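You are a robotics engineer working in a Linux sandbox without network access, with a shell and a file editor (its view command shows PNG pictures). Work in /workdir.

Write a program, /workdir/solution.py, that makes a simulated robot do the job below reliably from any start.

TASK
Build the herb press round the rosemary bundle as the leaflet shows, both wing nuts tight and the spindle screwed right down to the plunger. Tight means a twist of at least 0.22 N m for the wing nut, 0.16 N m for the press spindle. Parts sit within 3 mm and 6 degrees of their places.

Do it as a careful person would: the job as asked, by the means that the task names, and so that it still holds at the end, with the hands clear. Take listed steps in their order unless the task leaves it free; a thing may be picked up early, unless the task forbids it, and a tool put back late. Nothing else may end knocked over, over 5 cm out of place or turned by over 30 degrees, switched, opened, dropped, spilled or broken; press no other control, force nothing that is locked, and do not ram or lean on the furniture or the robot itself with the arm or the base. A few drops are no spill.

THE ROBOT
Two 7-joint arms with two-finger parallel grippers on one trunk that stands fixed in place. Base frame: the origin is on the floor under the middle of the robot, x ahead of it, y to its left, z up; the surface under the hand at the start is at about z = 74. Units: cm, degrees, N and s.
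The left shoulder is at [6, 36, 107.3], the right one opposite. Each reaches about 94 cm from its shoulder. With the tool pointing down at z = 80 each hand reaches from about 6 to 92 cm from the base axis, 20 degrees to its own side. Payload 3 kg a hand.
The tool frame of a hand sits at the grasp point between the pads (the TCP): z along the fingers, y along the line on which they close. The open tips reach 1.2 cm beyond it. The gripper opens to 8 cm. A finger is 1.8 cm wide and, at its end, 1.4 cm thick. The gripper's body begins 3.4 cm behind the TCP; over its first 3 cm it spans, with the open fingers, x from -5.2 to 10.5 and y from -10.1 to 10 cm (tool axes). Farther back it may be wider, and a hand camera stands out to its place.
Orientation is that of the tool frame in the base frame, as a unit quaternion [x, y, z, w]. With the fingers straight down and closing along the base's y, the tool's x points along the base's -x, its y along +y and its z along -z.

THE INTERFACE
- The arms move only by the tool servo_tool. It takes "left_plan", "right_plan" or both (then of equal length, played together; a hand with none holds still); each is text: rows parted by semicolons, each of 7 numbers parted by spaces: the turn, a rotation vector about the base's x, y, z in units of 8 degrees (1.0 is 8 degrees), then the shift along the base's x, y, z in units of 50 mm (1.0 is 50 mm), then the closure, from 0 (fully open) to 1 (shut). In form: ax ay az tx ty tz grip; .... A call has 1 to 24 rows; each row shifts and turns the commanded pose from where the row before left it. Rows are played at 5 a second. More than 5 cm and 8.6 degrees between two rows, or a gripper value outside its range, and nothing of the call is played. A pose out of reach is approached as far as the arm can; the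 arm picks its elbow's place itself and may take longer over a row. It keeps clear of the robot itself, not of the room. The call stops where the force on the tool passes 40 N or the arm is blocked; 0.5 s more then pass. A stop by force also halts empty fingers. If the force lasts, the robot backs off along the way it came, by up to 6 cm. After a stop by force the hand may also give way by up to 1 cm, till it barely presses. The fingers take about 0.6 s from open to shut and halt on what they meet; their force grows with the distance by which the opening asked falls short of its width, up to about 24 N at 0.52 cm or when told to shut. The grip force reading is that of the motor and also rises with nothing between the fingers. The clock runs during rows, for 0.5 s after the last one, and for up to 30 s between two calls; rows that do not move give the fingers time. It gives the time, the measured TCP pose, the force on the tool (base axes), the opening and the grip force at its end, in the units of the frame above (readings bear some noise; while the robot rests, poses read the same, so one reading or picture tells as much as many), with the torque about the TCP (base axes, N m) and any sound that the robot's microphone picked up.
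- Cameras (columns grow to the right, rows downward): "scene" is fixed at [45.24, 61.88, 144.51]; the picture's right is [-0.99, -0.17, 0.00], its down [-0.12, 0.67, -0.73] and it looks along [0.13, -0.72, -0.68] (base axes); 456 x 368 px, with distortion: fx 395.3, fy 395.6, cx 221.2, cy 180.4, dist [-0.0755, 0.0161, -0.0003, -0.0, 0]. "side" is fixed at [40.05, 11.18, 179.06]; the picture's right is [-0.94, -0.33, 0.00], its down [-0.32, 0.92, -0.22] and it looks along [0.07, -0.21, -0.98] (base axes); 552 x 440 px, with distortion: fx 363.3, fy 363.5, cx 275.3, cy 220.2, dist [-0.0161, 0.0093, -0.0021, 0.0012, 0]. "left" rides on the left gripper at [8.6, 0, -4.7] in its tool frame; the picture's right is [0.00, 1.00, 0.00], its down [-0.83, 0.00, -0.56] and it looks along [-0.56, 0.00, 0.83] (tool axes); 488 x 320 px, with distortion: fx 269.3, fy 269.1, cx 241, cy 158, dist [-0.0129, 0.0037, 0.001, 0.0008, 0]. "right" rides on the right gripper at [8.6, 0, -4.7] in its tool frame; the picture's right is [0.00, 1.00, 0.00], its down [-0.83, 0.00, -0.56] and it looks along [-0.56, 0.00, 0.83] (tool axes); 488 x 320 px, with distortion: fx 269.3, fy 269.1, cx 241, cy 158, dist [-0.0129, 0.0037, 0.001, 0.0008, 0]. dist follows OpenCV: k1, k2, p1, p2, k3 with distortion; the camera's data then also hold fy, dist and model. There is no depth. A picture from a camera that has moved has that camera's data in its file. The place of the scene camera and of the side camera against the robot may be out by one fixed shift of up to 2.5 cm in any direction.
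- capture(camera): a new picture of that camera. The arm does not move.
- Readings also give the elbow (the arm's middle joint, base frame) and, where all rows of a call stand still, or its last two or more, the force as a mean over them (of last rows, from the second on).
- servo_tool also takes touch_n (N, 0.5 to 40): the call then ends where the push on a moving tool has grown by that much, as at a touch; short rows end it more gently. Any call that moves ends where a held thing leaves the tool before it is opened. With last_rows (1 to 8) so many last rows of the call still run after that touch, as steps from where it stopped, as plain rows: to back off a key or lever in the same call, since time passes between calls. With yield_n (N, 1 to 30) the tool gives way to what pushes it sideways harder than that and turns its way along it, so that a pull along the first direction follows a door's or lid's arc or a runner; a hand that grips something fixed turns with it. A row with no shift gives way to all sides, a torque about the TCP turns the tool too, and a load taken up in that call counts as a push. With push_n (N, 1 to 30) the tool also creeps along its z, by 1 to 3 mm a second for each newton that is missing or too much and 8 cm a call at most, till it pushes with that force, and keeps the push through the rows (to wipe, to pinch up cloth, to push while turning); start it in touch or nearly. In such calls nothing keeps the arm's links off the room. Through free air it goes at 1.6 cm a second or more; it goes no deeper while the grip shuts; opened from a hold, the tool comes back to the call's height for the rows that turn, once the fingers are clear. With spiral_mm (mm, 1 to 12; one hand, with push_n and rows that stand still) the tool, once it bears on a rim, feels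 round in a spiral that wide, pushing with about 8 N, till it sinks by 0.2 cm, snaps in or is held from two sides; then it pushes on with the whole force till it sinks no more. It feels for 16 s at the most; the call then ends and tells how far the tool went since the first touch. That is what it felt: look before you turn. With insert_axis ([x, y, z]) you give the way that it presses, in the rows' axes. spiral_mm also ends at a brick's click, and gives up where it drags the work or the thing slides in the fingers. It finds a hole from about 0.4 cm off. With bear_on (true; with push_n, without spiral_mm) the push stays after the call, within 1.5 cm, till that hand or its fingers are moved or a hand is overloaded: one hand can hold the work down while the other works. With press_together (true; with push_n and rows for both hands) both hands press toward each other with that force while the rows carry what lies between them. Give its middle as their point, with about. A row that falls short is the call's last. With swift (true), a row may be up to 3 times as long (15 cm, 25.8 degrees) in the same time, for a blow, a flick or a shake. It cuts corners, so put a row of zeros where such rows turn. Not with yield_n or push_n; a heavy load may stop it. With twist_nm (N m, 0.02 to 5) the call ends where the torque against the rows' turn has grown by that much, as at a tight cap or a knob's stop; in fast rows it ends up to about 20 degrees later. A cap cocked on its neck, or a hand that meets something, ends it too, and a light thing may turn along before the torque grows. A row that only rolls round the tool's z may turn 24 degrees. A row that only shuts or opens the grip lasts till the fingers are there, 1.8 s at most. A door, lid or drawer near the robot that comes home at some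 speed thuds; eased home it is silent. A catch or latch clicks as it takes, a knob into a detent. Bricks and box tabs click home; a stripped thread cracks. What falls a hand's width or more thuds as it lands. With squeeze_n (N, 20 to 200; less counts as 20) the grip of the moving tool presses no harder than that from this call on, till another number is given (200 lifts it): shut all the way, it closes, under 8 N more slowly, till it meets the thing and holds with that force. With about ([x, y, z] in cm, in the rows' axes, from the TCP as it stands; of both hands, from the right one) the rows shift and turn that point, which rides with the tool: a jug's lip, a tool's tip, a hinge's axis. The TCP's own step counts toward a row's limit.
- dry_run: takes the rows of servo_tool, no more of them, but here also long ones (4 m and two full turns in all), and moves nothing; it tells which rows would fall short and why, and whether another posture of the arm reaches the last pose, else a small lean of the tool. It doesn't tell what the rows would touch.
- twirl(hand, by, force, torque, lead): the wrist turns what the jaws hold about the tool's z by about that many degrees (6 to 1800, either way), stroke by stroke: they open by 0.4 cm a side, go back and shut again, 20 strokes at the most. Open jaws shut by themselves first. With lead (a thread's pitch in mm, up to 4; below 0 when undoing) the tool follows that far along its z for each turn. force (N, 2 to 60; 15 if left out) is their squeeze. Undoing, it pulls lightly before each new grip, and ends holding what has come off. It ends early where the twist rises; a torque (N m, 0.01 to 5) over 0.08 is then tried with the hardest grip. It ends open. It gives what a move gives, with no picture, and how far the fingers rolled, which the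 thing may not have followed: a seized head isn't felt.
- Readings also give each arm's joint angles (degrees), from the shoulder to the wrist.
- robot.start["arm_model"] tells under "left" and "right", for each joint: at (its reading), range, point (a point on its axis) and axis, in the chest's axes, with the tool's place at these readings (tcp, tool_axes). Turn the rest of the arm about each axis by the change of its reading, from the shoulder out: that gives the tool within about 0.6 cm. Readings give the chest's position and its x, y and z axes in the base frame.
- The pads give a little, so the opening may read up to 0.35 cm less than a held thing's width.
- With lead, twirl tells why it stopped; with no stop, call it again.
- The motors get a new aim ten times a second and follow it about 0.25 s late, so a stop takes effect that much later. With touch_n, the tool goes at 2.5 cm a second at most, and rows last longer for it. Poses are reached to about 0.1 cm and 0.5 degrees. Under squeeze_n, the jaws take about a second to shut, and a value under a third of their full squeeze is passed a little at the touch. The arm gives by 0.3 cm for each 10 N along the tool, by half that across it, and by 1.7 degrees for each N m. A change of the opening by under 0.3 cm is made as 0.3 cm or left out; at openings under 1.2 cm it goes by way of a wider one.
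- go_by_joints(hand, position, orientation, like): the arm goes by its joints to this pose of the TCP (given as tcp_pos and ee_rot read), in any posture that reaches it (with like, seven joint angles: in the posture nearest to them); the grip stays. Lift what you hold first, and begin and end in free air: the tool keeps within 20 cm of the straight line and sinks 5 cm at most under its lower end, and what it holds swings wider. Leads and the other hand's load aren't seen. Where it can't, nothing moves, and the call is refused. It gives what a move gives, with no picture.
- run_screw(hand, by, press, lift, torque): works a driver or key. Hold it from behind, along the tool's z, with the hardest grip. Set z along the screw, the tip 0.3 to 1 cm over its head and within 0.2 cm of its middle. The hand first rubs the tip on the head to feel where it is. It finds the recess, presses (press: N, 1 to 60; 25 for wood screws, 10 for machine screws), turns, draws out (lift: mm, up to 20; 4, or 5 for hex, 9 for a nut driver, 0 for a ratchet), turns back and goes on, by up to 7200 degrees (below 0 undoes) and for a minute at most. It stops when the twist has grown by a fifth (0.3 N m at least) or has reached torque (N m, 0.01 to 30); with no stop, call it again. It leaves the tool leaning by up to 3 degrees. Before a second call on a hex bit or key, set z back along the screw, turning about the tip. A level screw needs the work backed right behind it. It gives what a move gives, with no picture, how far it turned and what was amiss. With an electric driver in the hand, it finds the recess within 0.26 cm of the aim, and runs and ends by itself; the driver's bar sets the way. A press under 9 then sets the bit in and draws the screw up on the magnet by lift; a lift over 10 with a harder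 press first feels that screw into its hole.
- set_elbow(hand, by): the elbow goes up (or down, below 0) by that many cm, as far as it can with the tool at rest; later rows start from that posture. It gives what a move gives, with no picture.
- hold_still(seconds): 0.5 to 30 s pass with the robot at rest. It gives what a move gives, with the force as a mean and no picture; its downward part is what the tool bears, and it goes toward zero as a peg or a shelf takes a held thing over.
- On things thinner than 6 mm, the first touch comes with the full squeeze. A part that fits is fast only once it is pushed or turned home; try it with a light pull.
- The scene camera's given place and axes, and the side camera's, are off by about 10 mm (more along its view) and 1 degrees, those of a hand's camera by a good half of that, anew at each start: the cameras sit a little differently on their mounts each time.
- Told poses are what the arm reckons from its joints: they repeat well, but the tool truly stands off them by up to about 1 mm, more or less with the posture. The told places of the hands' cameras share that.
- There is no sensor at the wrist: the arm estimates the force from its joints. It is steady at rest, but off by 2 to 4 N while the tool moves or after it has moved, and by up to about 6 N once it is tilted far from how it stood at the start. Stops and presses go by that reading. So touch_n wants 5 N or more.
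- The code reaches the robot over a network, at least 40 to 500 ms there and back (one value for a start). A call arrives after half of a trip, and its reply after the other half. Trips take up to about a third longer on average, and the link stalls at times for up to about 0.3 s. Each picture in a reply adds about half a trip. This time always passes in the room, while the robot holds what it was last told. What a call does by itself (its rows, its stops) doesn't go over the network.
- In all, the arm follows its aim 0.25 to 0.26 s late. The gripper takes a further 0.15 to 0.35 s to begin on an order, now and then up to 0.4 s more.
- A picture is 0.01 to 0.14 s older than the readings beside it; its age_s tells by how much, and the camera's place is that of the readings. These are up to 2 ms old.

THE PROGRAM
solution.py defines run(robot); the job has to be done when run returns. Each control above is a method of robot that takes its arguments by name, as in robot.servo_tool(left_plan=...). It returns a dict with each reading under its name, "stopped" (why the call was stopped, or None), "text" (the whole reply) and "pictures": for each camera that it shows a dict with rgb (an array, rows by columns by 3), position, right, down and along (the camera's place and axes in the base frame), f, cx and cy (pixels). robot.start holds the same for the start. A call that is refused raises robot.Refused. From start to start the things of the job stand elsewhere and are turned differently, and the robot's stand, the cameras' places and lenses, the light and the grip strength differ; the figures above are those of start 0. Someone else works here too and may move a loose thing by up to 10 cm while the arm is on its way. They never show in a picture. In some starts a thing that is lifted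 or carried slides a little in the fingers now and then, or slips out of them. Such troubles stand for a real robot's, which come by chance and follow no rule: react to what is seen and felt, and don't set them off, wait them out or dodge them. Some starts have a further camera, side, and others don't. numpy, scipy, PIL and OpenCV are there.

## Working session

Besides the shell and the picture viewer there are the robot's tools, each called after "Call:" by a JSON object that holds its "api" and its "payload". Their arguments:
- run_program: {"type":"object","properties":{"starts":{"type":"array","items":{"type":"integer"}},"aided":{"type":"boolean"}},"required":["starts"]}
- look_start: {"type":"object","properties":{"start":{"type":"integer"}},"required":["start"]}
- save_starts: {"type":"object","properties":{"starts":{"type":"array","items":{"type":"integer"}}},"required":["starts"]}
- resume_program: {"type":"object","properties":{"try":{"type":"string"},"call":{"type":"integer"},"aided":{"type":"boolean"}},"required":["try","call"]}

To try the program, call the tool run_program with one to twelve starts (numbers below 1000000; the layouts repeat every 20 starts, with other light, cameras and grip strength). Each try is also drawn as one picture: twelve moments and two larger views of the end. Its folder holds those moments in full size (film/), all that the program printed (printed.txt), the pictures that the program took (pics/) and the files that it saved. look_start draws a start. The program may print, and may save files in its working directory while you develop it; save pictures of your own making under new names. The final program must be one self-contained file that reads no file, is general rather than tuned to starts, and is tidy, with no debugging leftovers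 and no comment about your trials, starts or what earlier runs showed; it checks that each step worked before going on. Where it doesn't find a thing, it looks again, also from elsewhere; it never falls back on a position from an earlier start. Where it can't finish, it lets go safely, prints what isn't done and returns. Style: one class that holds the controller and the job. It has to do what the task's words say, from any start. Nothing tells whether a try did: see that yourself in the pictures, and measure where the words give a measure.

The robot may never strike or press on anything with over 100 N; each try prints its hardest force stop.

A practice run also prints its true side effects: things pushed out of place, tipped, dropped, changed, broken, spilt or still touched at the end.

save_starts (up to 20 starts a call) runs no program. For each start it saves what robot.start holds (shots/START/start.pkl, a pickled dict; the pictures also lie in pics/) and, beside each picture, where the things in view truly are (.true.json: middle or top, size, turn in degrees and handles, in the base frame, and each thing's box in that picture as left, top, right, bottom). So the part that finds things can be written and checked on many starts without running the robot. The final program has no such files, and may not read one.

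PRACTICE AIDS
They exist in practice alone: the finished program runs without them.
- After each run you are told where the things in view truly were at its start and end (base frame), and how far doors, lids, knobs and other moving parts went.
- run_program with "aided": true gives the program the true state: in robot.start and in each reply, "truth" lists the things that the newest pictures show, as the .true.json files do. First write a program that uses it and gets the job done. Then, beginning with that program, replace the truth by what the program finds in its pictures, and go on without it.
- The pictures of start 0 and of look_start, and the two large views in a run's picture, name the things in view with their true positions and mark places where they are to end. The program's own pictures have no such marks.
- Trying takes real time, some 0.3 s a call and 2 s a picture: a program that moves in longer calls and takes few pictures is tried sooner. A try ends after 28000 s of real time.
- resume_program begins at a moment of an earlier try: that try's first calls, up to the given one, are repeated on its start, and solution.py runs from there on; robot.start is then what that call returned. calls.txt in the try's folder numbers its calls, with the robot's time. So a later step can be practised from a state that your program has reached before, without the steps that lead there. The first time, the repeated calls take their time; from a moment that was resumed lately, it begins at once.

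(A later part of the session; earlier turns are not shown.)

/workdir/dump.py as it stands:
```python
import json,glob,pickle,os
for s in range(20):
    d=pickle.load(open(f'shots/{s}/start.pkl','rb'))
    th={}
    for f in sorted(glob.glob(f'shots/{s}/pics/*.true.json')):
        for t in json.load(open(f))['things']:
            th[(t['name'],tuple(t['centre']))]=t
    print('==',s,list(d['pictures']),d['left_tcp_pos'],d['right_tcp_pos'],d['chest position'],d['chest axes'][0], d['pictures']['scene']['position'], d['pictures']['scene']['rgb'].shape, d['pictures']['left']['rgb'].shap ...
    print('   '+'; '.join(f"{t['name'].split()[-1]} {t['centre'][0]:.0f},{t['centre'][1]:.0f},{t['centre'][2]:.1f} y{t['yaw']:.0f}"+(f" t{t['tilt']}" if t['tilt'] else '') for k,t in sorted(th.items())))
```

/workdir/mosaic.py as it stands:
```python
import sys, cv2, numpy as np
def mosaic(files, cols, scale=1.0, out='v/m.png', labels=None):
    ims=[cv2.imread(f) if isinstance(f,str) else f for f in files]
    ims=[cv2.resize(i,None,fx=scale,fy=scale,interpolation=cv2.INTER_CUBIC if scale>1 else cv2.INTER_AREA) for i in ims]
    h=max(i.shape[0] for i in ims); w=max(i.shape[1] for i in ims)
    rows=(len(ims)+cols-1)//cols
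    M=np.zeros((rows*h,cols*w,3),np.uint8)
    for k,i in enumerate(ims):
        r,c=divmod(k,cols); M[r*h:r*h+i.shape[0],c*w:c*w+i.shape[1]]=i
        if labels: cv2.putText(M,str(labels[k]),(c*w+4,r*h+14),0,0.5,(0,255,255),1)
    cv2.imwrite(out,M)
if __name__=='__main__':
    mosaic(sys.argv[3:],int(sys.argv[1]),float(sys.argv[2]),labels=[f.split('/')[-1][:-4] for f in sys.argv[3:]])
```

View /workdir/v/a.png

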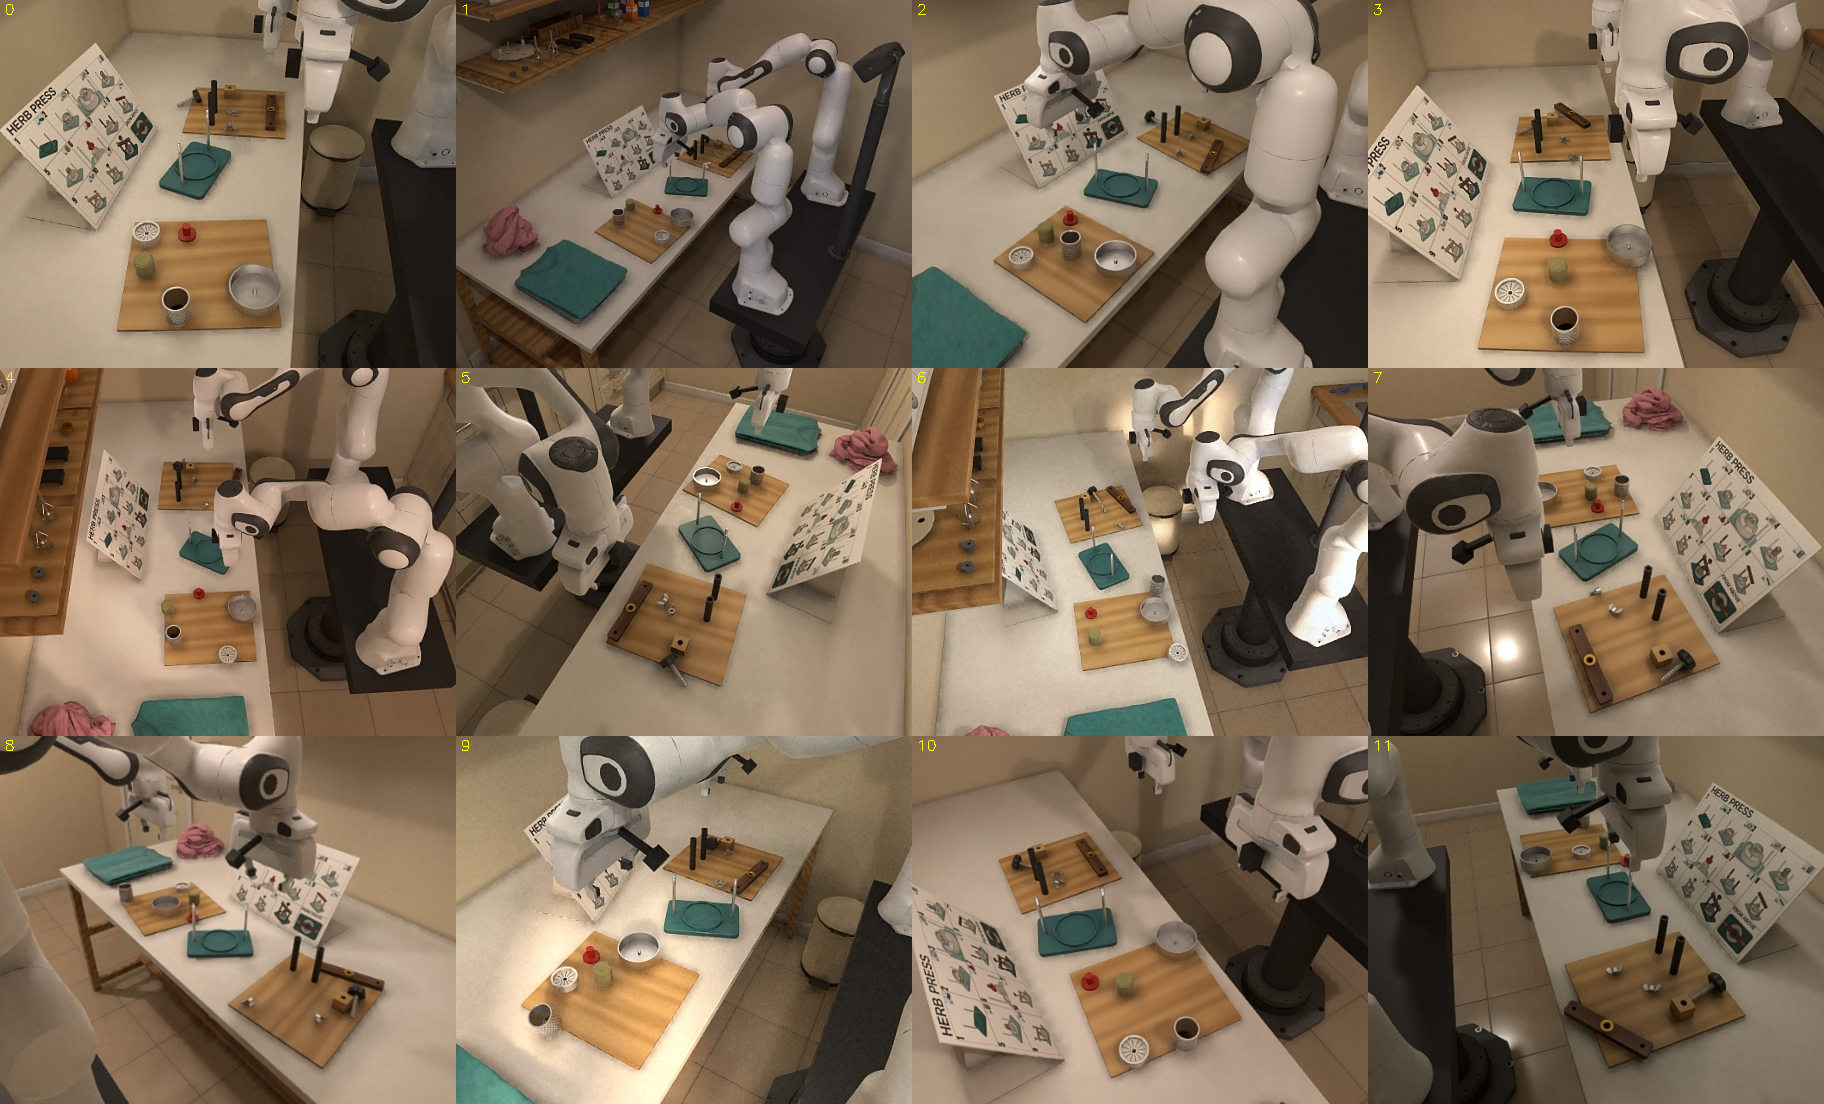

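View /workdir/v/b.png

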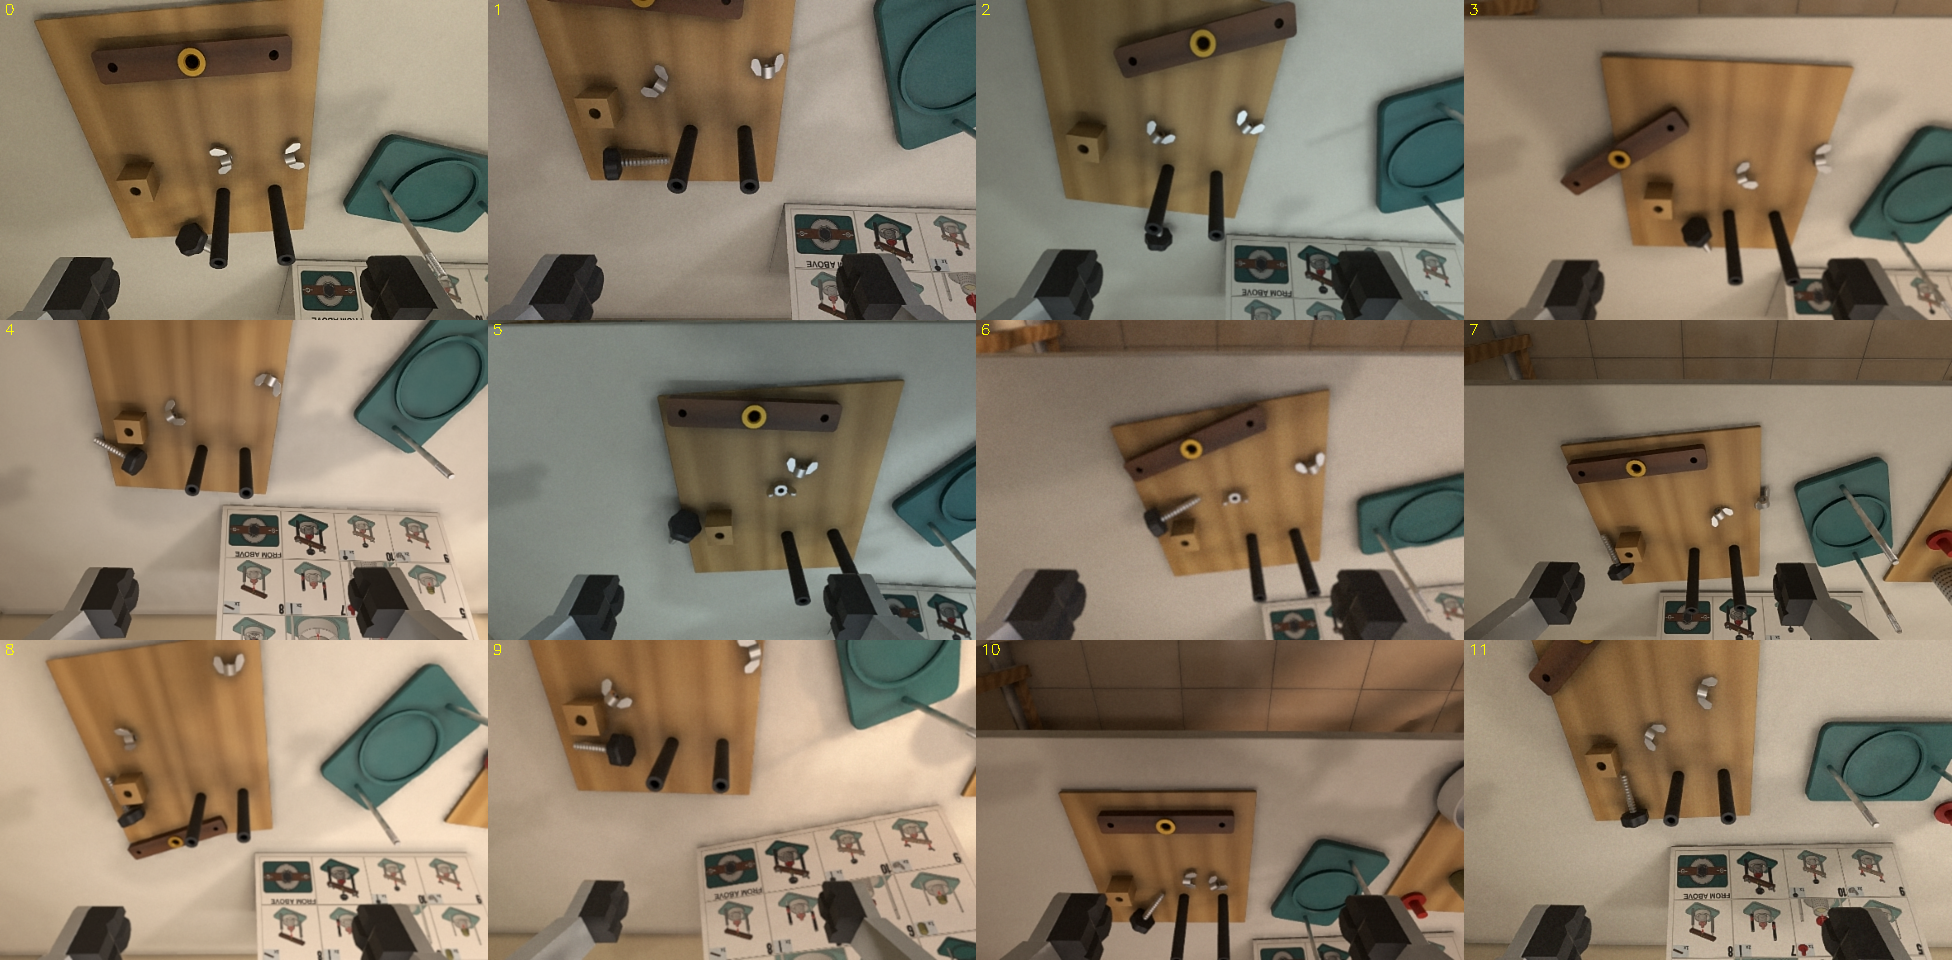

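```bash
cd /workdir; grep -h -o '{"name": "leaflet[^}]*}' shots/*/pics/*.true.json | head; python3 - <<'E'
import json,glob
names=set()
for f in glob.glob('shots/*/pics/*.true.json'):
    for t in json.load(open(f))['things']:
        names.add((t['name'],tuple(t['size']),tuple(t.keys())))
for n in sorted(names): print(n)
E
cat > solution.py <<'E'
import numpy as np
from scipy.spatial.transform import Rotation as Rot
def frame(z, x):
    z=np.array(z,float); z/=np.linalg.norm(z); x=np.array(x,float); x-=z*(x@z); x/=np.linalg.norm(x)
    return np.column_stack([x,np.cross(z,x),z])
CAMP=np.array([8.6,0,-4.7]); CAMR=np.array([[0,1,0],[-.8275,0,-.5615],[-.5615,0,.8275]]).T
class J:
    def __init__(s,r):
        s.r=r; s.st=r.start
    def pose(s,h): return np.array(s.st[h+'_tcp_pos']),Rot.from_quat(s.st[h+'_ee_rot']).as_matrix()
    def move(s,h,p,R,g=0,**k):
        p0,R0=s.pose(h); d=np.array(p)-p0; w=Rot.from_matrix(R@R0.T).as_rotvec(degrees=True)
        n=int(np.ceil(max(np.linalg.norm(d)/4.5,np.linalg.norm(w)/8,1)))
        rows=[' '.join(f'{v:.5f}' for v in [*(w/n/8),*(d/n/5),g])]*n
        for i in range(0,n,24):
            s.st=s.r.servo_tool(**{h+'_plan':';'.join(rows[i:i+24])},**k)
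        print(s.st['text'][:300] if s.st['stopped'] else '', list(s.st['pictures']), np.round(s.pose(h)[0]-p,2))
    def look(s,h,target,along,up,dist):
        along=np.array(along,float); along/=np.linalg.norm(along)
        down=-np.array(up,float); down-=along*(down@along); down/=np.linalg.norm(down)
        Rc=np.column_stack([np.cross(down,along),down,along]); R=Rc@CAMR.T
        R=Rot.from_matrix(R).as_matrix()
        p=np.array(target)-along*dist-R@CAMP
        s.move(h,p,R)
        s.r.capture(camera=h)
def run(robot):
    j=J(robot)
    print([k for k in dir(robot) if not k.startswith('_')])
    c=np.array([92,-5,87.3]); a=np.radians(-95); u=np.array([np.cos(a),np.sin(a),0]); n=np.array([-u[1],u[0],0])
    al=n*0.8+np.array([0,0,-0.6]); v=n*0.6+np.array([0,0,0.8])
    j.move('right',[50,-45,105],j.pose('right')[1])
    j.look('left',c,al,[0,0,-1],35)
    for du in (-12,0,12):
        for dv in (8,-1,-8):
            j.look('left',c+u*du+v*dv,al,[0,0,-1],19)
    print(j.st['text'])
E
```

```text
{"name": "leaflet", "centre": [95.9, 17.9, 87.3], "size": [42.0, 19.3, 26.5], "yaw": -85.0, "tilt": 0, "foot_top_z": [74.0, 100.5], "box": [82, 212, 326, 323]}
{"name": "leaflet", "centre": [95.9, 17.9, 87.3], "size": [42.0, 19.3, 26.5], "yaw": -85.0, "tilt": 0, "foot_top_z": [74.0, 100.5], "box": [315, 256, 491, 323]}
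{"name": "leaflet", "centre": [95.9, 17.9, 87.3], "size": [42.0, 19.3, 26.5], "yaw": -85.0, "tilt": 0, "foot_top_z": [74.0, 100.5], "box": [23, 76, 192, 215]}
{"name": "leaflet", "centre": [95.9, 17.9, 87.3], "size": [42.0, 19.3, 26.5], "yaw": -85.0, "tilt": 0, "foot_top_z": [74.0, 100.5], "box": [88, 340, 346, 443]}
{"name": "leaflet", "centre": [91.6, -5.1, 87.3], "size": [42.0, 19.3, 26.5], "yaw": -95.0, "tilt": 0, "foot_top_z": [74.0, 100.5], "box": [-8, 164, 280, 323]}
{"name": "leaflet", "centre": [91.6, -5.1, 87.3], "size": [42.0, 19.3, 26.5], "yaw": -95.0, "tilt": 0, "foot_top_z": [74.0, 100.5], "box": [339, 263, 491, 323]}
{"name": "leaflet", "centre": [91.6, -5.1, 87.3], "size": [42.0, 19.3, 26.5], "yaw": -95.0, "tilt": 0, "foot_top_z": [74.0, 100.5], "box": [310, 88, 426, 257]}
{"name": "leaflet", "centre": [91.6, -5.1, 87.3], "size": [42.0, 19.3, 26.5], "yaw": -95.0, "tilt": 0, "foot_top_z": [74.0, 100.5], "box": [217, -4, 422, 157]}
{"name": "leaflet", "centre": [93.4, -5.9, 87.3], "size": [42.0, 19.3, 26.5], "yaw": -76.0, "tilt": 0, "foot_top_z": [74.0, 100.5], "box": [-8, 180, 197, 323]}
{"name": "leaflet", "centre": [93.4, -5.9, 87.3], "size": [42.0, 19.3, 26.5], "yaw": -76.0, "tilt": 0, "foot_top_z": [74.0, 100.5], "box": [208, 164, 491, 323]}
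('black sleeve', (1.9, 1.9, 11.0), ('name', 'centre', 'size', 'yaw', 'tilt', 'foot_top_z'))
('black sleeve', (1.9, 1.9, 11.0), ('name', 'centre', 'size', 'yaw', 'tilt', 'foot_top_z', 'box'))
('drain disc', (6.0, 6.0, 2.1), ('name', 'centre', 'size', 'yaw', 'tilt', 'foot_top_z'))
('drain disc', (6.0, 6.0, 2.1), ('name', 'centre', 'size', 'yaw', 'tilt', 'foot_top_z', 'box'))
('drip pan', (10.2, 10.2, 3.2), ('name', 'centre', 'size', 'yaw', 'tilt', 'foot_top_z'))
('drip pan', (10.2, 10.2, 3.2), ('name', 'centre', 'size', 'yaw', 'tilt', 'foot_top_z', 'box'))
('leaflet', (42.0, 19.3, 26.5), ('name', 'centre', 'size', 'yaw', 'tilt', 'foot_top_z', 'box'))
('parts board', (27.0, 31.0, 0.8), ('name', 'centre', 'size', 'yaw', 'tilt', 'foot_top_z'))
('parts board', (27.0, 31.0, 0.8), ('name', 'centre', 'size', 'yaw', 'tilt', 'foot_top_z', 'box'))
('parts board', (27.0, 31.0, 4.3), ('name', 'centre', 'size', 'yaw', 'tilt', 'foot_top_z'))
('parts board', (27.0, 31.0, 4.3), ('name', 'centre', 'size', 'yaw', 'tilt', 'foot_top_z', 'box'))
('press base', (20.0, 12.8, 15.0), ('name', 'centre', 'size', 'yaw', 'tilt', 'foot_top_z', 'box'))
('press spindle', (4.6, 4.6, 8.2), ('name', 'centre', 'size', 'yaw', 'tilt', 'foot_top_z'))
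('press spindle', (4.6, 4.6, 8.2), ('name', 'centre', 'size', 'yaw', 'tilt', 'foot_top_z', 'box'))
('red plunger', (4.3, 4.3, 3.4), ('name', 'centre', 'size', 'yaw', 'tilt', 'foot_top_z'))
('red plunger', (4.3, 4.3, 3.4), ('name', 'centre', 'size', 'yaw', 'tilt', 'foot_top_z', 'box'))
('rosemary bundle', (4.1, 4.1, 5.0), ('name', 'centre', 'size', 'yaw', 'tilt', 'foot_top_z'))
('rosemary bundle', (4.1, 4.1, 5.0), ('name', 'centre', 'size', 'yaw', 'tilt', 'foot_top_z', 'box'))
('sieve tube', (5.0, 5.0, 6.0), ('name', 'centre', 'size', 'yaw', 'tilt', 'foot_top_z'))
('sieve tube', (5.0, 5.0, 6.0), ('name', 'centre', 'size', 'yaw', 'tilt', 'foot_top_z', 'box'))
('wing nut', (4.0, 1.7, 2.2), ('name', 'centre', 'size', 'yaw', 'tilt', 'foot_top_z'))
('wing nut', (4.0, 1.7, 2.2), ('name', 'centre', 'size', 'yaw', 'tilt', 'foot_top_z', 'box'))
('wooden crossbar', (19.0, 3.2, 1.8), ('name', 'centre', 'size', 'yaw', 'tilt', 'foot_top_z'))
('wooden crossbar', (19.0, 3.2, 1.8), ('name', 'centre', 'size', 'yaw', 'tilt', 'foot_top_z', 'box'))
```

Call:
{"api": "run_program", "payload": {"starts": [5]}}

```text
start 5: the program ran to its end; ended at 16 s after 21 calls; force stops 0; side effects: none; picture: runs/002_start5/film.png
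truly, at the start (base frame, cm): press base middle [58.5, -14.2, 81.5], turned 140.0 degrees; drip pan middle [47.6, 12.5, 76.4], turned 35.0 degrees; drain disc middle [54.7, 24.3, 75.8], turned -148.0 degrees; sieve tube middle [64.4, 20.7, 77.8], turned -66.0 degrees; rosemary bundle middle [61.5, 13.8, 77.3], turned -102.0 degrees; red plunger middle [62.0, 4.3, 76.5], turned 59.0 degrees; wooden crossbar middle [47.8, -45.8, 75.7], turned 88.0 degrees; black sleeve middle [67.1, -32.7, 80.3], turned -87.0 degrees; black sleeve middle [67.5, -39.7, 80.3], turned -87.0 degrees; wing nut middle [54.7, -39.5, 75.6], turned -101.0 degrees; wing nut middle [58.1, -41.7, 75.9], turned -87.0 degrees; press spindle middle [65.9, -56.1, 76.0], turned -27.0 degrees; parts board middle [60.7, -42.1, 76.1], turned -87.0 degrees; parts board middle [58.8, 15.4, 74.4], turned -102.0 degrees; leaflet middle [91.6, -5.1, 87.3], turned -95.0 degrees
truly, at the end (base frame, cm): press base middle [58.5, -14.2, 81.5], turned 140.0 degrees; drip pan middle [47.6, 12.5, 76.4], turned 35.0 degrees; drain disc middle [54.7, 24.3, 75.8], turned -148.0 degrees; sieve tube middle [64.4, 20.7, 77.8], turned -66.0 degrees; rosemary bundle middle [61.5, 13.8, 77.3], turned -102.0 degrees; red plunger middle [62.0, 4.3, 76.5], turned 59.0 degrees; wooden crossbar middle [47.8, -45.8, 75.7], turned 88.0 degrees; black sleeve middle [67.1, -32.7, 80.3], turned -87.0 degrees; black sleeve middle [67.5, -39.7, 80.3], turned -87.0 degrees; wing nut middle [54.7, -39.5, 75.6], turned -101.0 degrees; wing nut middle [58.1, -41.7, 75.9], turned -87.0 degrees; press spindle middle [65.9, -56.1, 76.0], turned -27.0 degrees; leaflet middle [91.6, -5.1, 87.3], turned -95.0 degrees; parts board middle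 [60.7, -42.1, 76.1], turned -87.0 degrees; parts board middle [58.8, 15.4, 74.4], turned -102.0 degrees
['Refused', 'start']
 [] [ 0.03 -0.05  0.04]
 [] [ 0.02 -0.06  0.08]
 [] [-7.85 -4.35  1.23]
 [] [-0.01  0.09  0.08]
 [] [-0.02 -0.02 -0.03]
 [] [-5.37  7.93 -7.96]
 [] [-0.1   7.19 -0.75]
 [] [0.04 0.03 0.01]
 [] [ -7.98  11.98 -12.05]
 [] [-2.65 11.43 -4.72]
 [] [ 1.42 10.82  0.85]
time_s: 15.6
left_tcp_pos: [82.07, -5.23, 91.5]
left_ee_rot: [0.046, 0.985, -0.007, 0.167]
left_ft_force: [-1.5, -1.4, 2.2]
left_moment: [0.08, -0.07, 0.02]
left_gripper_width: 7.99
left_finger_force: 0.0
left_joint angles: [31.7, 75.4, -6.8, 25.2, -1.9, 62.1, 26.3]
left_elbow: [34.29, 19.72, 107.4]
left hand out of reach, approached as far as the arm can: row 1 (row 1: the arm is stretched; short by 3.5 cm and 0.0 degrees)
right_tcp_pos: [50.01, -45.04, 104.99]
right_ee_rot: [0.0, 1.0, 0.0, 0.0]
right_ft_force: [-0.8, 1.5, -0.5]
right_moment: [-0.18, 0.02, 0.23]
right_gripper_width: 7.99
right_finger_force: 0.0
right_joint angles: [-15.7, -15.5, 3.9, 138.9, 1.2, 56.6, -12.6]
right_elbow: [5.7, -35.3, 139.99]
left joints allow a turn about the tool's z of: [240.0, -90.0]
chest position: [-0.01, -0.02, 107.28]
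chest axes: [[1.0, 0.0, 0.0], [0.0, 1.0, 0.0001], [0.0, -0.0001, 1.0]]
```

```bash
cd /workdir; ls -R runs/002_start5; cat runs/002_start5/calls.txt | head -8 | cut -c1-200; python3 - <<'E'
from mosaic import *
import glob
f=sorted(glob.glob('runs/002_start5/pics/*left.png'))
ims=[cv2.rotate(cv2.imread(x),cv2.ROTATE_180) for x in f]
mosaic(ims[-10:][:6],2,2,'v/a.png')
mosaic(ims[-10:][6:],2,2,'v/b.png')
E
```

```text
runs/002_start5:
calls.txt
film
film.png
pics
printed.txt
solution.py

runs/002_start5/film:
00_0s.png
01_0s.png
02_6s.png
03_6s.png
04_6s.png
05_6s.png
06_12s.png
07_12s.png
08_12s.png
09_12s.png
10_16s.png
11_16s.png

runs/002_start5/pics:
000_left.json
000_left.png
000_right.json
000_right.png
000_scene.json
000_scene.png
000_side.json
000_side.png
003_left.json
003_left.png
005_left.json
005_left.png
008_left.json
008_left.png
010_left.json
010_left.png
012_left.json
012_left.png
014_left.json
014_left.png
017_left.json
017_left.png
019_left.json
019_left.png
021_left.json
021_left.png
023_left.json
023_left.png
1 1.0 s servo_tool
2 2.8 s servo_tool
3 3.0 s capture
4 4.8 s servo_tool
5 4.9 s capture
6 6.5 s servo_tool
7 6.6 s capture
8 7.8 s servo_tool
```

View /workdir/v/a.png

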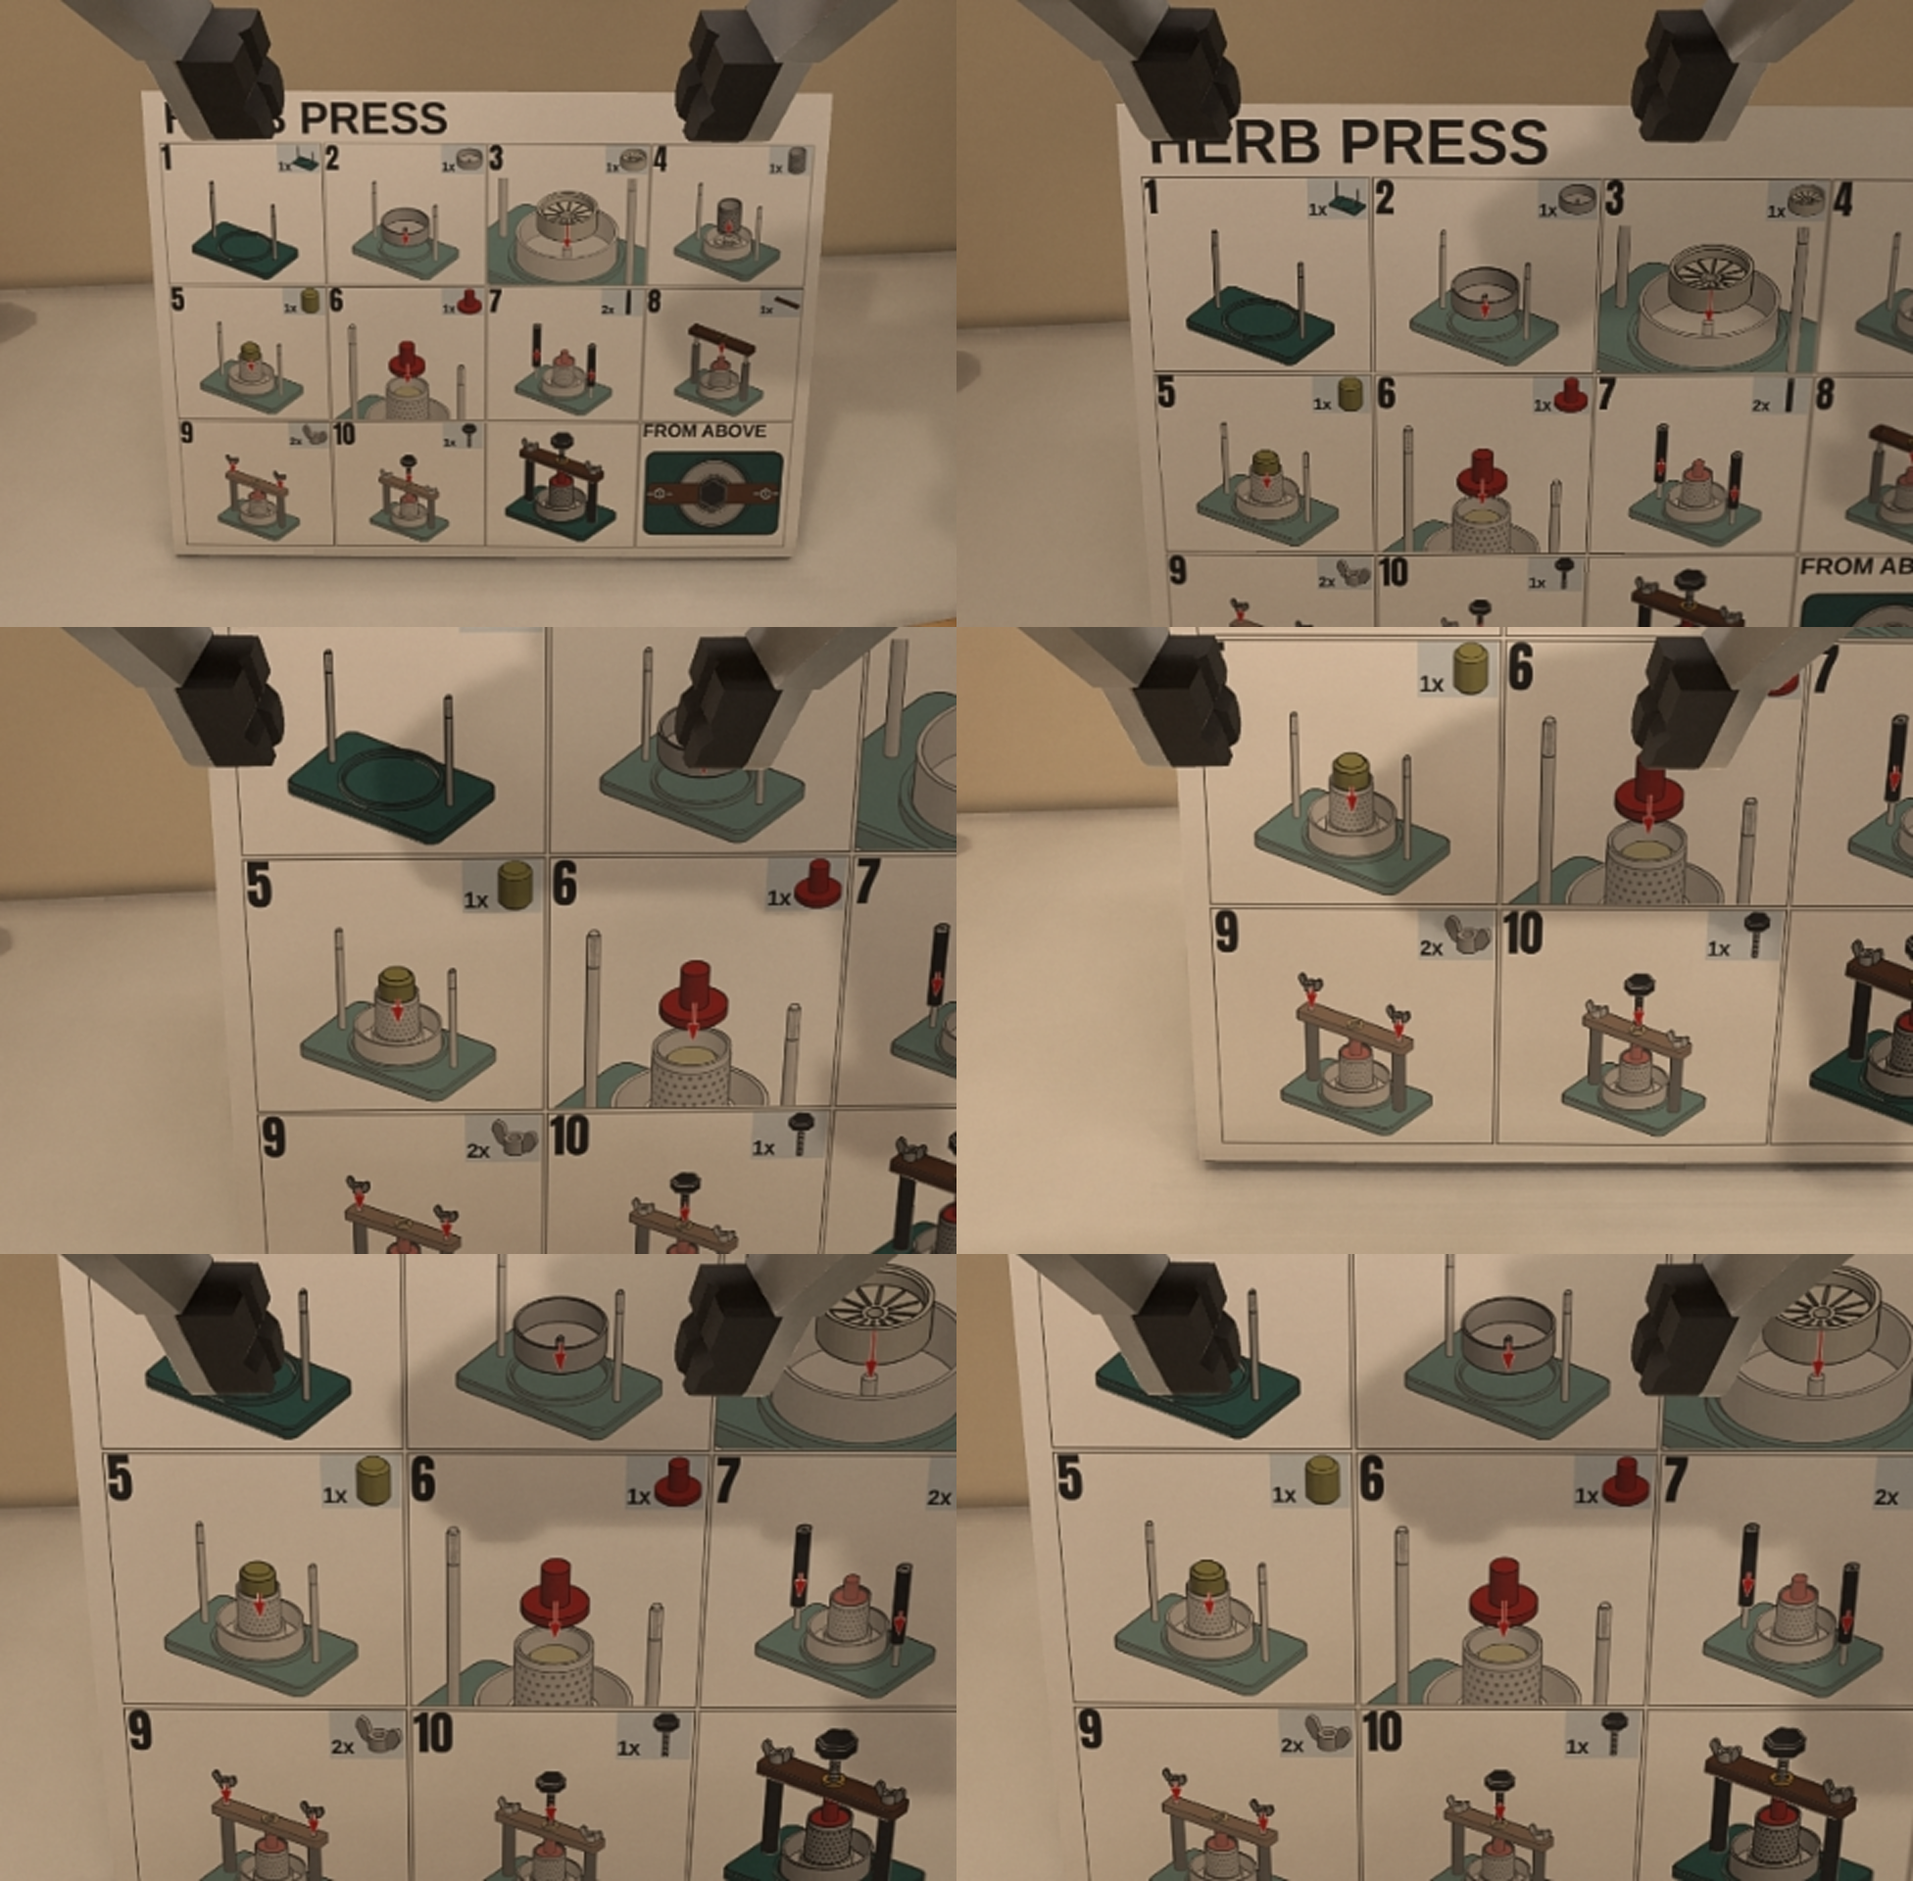

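```bash
cd /workdir
python3 - <<'E'
s=open('solution.py').read()
s=s[:s.index('def run(')]+'''
def run(robot):
    j=J(robot)
    T={}
    print(robot.start['truth'])
    for t in robot.start['truth'] if isinstance(robot.start['truth'],list) else []: T.setdefault(t['name'],[]).append(t)
    def lk(h,c,el,az,d):
        el=np.radians(el); az=np.radians(az)
        al=np.array([np.cos(az)*np.cos(el),np.sin(az)*np.cos(el),-np.sin(el)])
        j.look(h,c,al,-np.array([np.cos(az),np.sin(az),0])*np.sin(el)-np.array([0,0,1])*np.cos(el),d)
    def up(h,z=104):
        p,R=j.pose(h); j.move(h,[p[0],p[1],z],R)
    for n,az in (('drip pan',0),('drain disc',0),('sieve tube',0),('rosemary bundle',0),('red plunger',0)):
        c=np.array(T[n][0]['centre'])
        lk('left',c,90,az,19); lk('left',c,55,az,21)
    up('left'); j.move('left',[45,35,104],j.pose('left')[1])
    c=np.array(T['press base'][0]['centre'])
    up('right')
    lk('right',c,90,0,24); lk('right',c,55,0,28)
    for t in T['wing nut']+T['press spindle']+T['wooden crossbar']:
        c=np.array(t['centre']); up('right',100)
        lk('right',c,90,0,19); lk('right',c,60,0,21)
    up('right')
    c=np.array(T['black sleeve'][0]['centre'])
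    lk('right',c+[0,0,5],90,0,16); lk('right',c,55,0,24)
'''
open('solution.py','w').write(s)
E
```

```text
(no output)
```

Call:
{"api": "run_program", "payload": {"starts": [5], "aided": true}}

```text
start 5: the program ran to its end; ended at 59 s after 52 calls; force stops 0; side effects: none; picture: runs/003_start5/film.png
truly, at the start (base frame, cm): press base middle [58.5, -14.2, 81.5], turned 140.0 degrees; drip pan middle [47.6, 12.5, 76.4], turned 35.0 degrees; drain disc middle [54.7, 24.3, 75.8], turned -148.0 degrees; sieve tube middle [64.4, 20.7, 77.8], turned -66.0 degrees; rosemary bundle middle [61.5, 13.8, 77.3], turned -102.0 degrees; red plunger middle [62.0, 4.3, 76.5], turned 59.0 degrees; wooden crossbar middle [47.8, -45.8, 75.7], turned 88.0 degrees; black sleeve middle [67.1, -32.7, 80.3], turned -87.0 degrees; black sleeve middle [67.5, -39.7, 80.3], turned -87.0 degrees; wing nut middle [54.7, -39.5, 75.6], turned -101.0 degrees; wing nut middle [58.1, -41.7, 75.9], turned -87.0 degrees; press spindle middle [65.9, -56.1, 76.0], turned -27.0 degrees; parts board middle [60.7, -42.1, 76.1], turned -87.0 degrees; parts board middle [58.8, 15.4, 74.4], turned -102.0 degrees; leaflet middle [91.6, -5.1, 87.3], turned -95.0 degrees
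truly, at the end (base frame, cm): press base middle [58.5, -14.2, 81.5], turned 140.0 degrees; drip pan middle [47.6, 12.5, 76.4], turned 35.0 degrees; drain disc middle [54.7, 24.3, 75.8], turned -148.0 degrees; sieve tube middle [69.7, 17.5, 77.8], turned -66.0 degrees; rosemary bundle middle [61.5, 13.8, 77.3], turned -102.0 degrees; red plunger middle [62.0, 4.3, 76.5], turned 59.0 degrees; wooden crossbar middle [47.8, -45.8, 75.7], turned 88.0 degrees; black sleeve middle [67.1, -32.7, 80.3], turned -87.0 degrees; black sleeve middle [67.5, -39.7, 80.3], turned -87.0 degrees; wing nut middle [54.7, -39.5, 75.6], turned -101.0 degrees; wing nut middle [58.1, -41.7, 75.9], turned -87.0 degrees; press spindle middle [65.9, -56.1, 76.0], turned -27.0 degrees; parts board middle [60.7, -42.1, 76.1], turned -87.0 degrees; parts board middle [58.8, 15.4, 74.4], turned -102.0 degrees; folded teal t-shirt middle [65.3, 59.6, 76.9], turned -89.0 degrees; leaflet middle [91.6, -5.1, 87.3], turned -95.0 degrees
 'yaw': 35.0, 'tilt': 0, 'foot_top_z': [74.8, 78.0]}, {'name': 'drain disc', 'centre': [54.7, 24.3, 75.8], 'size': [6.0, 6.0, 2.1], 'yaw': -148.0, 'tilt': 0, 'foot_top_z': [74.8, 76.9]}, {'name': 'sieve tube', 'centre': [64.4, 20.7, 77.8], 'size': [5.0, 5.0, 6.0], 'yaw': -66.0, 'tilt': 0, 'foot_top_z': [74.8, 80.8]}, {'name': 'rosemary bundle', 'centre': [61.5, 13.8, 77.3], 'size': [4.1, 4.1, 5.0], 'yaw': -102.0, 'tilt': 0, 'foot_top_z': [74.8, 79.8]}, {'name': 'red plunger', 'centre': [62.0, 4.3, 76.5], 'size': [4.3, 4.3, 3.4], 'yaw': 59.0, 'tilt': 0, 'foot_top_z': [74.8, 78.2]}, {'name': 'wooden crossbar', 'centre': [47.8, -45.8, 75.7], 'size': [19.0, 3.2, 1.8], 'yaw': 88.0, 'tilt': 0, 'foot_top_z': [74.8, 76.6]}, {'name': 'black sleeve', 'centre': [67.1, -32.7, 80.3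], 'size': [1.9, 1.9, 11.0], 'yaw': -87.0, 'tilt': 0, 'foot_top_z': [74.8, 85.8]}, {'name': 'black sleeve', 'centre': [67.5, -39.7, 80.3], 'size': [1.9, 1.9, 11.0], 'yaw': -87.0, 'tilt': 0, 'foot_top_z': [74.8, 85.8]}, {'name': 'wing nut', 'centre': [54.7, -39.5, 75.6], 'size': [4.0, 1.7, 2.2], 'yaw': -101.0, 'tilt': 90, 'foot_top_z': [74.8, 76.5]}, {'name': 'wing nut', 'centre': [58.1, -41.7, 75.9], 'size': [4.0, 1.7, 2.2], 'yaw': -87.0, 'tilt': 0, 'foot_top_z': [74.8, 77.0]}, {'name': 'press spindle', 'centre': [65.9, -56.1, 76.0], 'size': [4.6, 4.6, 8.2], 'yaw': -27.0, 'tilt': 68, 'foot_top_z': [72.3, 79.7]}, {'name': 'parts board', 'centre': [60.7, -42.1, 76.1], 'size': [27.0, 31.0, 4.3], 'yaw': -87.0, 'tilt': 0, 'foot_top_z': [74.0, 78.3]}, {'name': 'parts board', 'centre': [58.8, 15.4, 74.4], 'size': [27.0, 31.0, 0.8], 'yaw': -102.0, 'tilt': 0, 'foot_top_z': [74.0, 74.8]}, {'name': 'leaflet', 'centre': [91.6, -5.1, 87.3], 'size': [42.0, 19.3, 26.5], 'yaw': -95.0, 'tilt': 0, 'foot_top_z': [74.0, 100.5]}]
 [] [-0.06 -0.06 -0.01]
 [] [0.06 0.03 0.03]
 [] [-0.03 -0.03  0.01]
 [] [-0.03  0.02 -0.1 ]
 [] [0.08 0.04 0.04]
 [] [-0.05 -0.02  0.03]
 [] [ 0.  0. -0.]
 [] [-0.04 -0.04 -0.07]
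 [] [-0.05 -0.02 -0.03]
 [] [ 0.04 -0.01  0.05]
 [] [ 0.03  0.03 -0.03]
 [] [ 0.08 -0.06  0.02]
 [] [ 0.   -0.04 -0.03]
 [] [0.02 0.05 0.06]
 [] [-0.04 -0.03 -0.07]
 [] [0.05 0.01 0.  ]
 [] [-0.06 -0.07 -0.03]
 [] [ 0.07  0.06 -0.01]
 [] [-0.04  0.06  0.01]
 [] [0.02 0.   0.12]
 [] [ 0.1  -0.01 -0.07]
 [] [-0.07 -0.01 -0.07]
 [] [-0.08  0.02 -0.01]
 [] [0.05 0.03 0.04]
 [] [ 0.02 -0.07  0.04]
 [] [-0.15  0.02  0.01]
 [] [ 0.04 -0.01 -0.01]
 [] [ 0.02  0.01 -0.02]
 [] [ 0.04  0.01 -0.03]
 [] [-0.02 -0.1   0.04]
```

```bash
cd /workdir; python3 - <<'E'
from mosaic import *
import glob
f=sorted(glob.glob('runs/003_start5/pics/*left.png'))[1:]
ims=[cv2.rotate(cv2.imread(x)[58:258,141:341],cv2.ROTATE_180) for x in f]
mosaic(ims,4,2.4,'v/a.png',[x[-12:] for x in f])
f=sorted(glob.glob('runs/003_start5/pics/*right.png'))[1:]
ims=[cv2.rotate(cv2.imread(x),cv2.ROTATE_180) for x in f]
mosaic(ims,4,1,'v/b.png',[x[-13:] for x in f])
E
```

```text
(no output)
```

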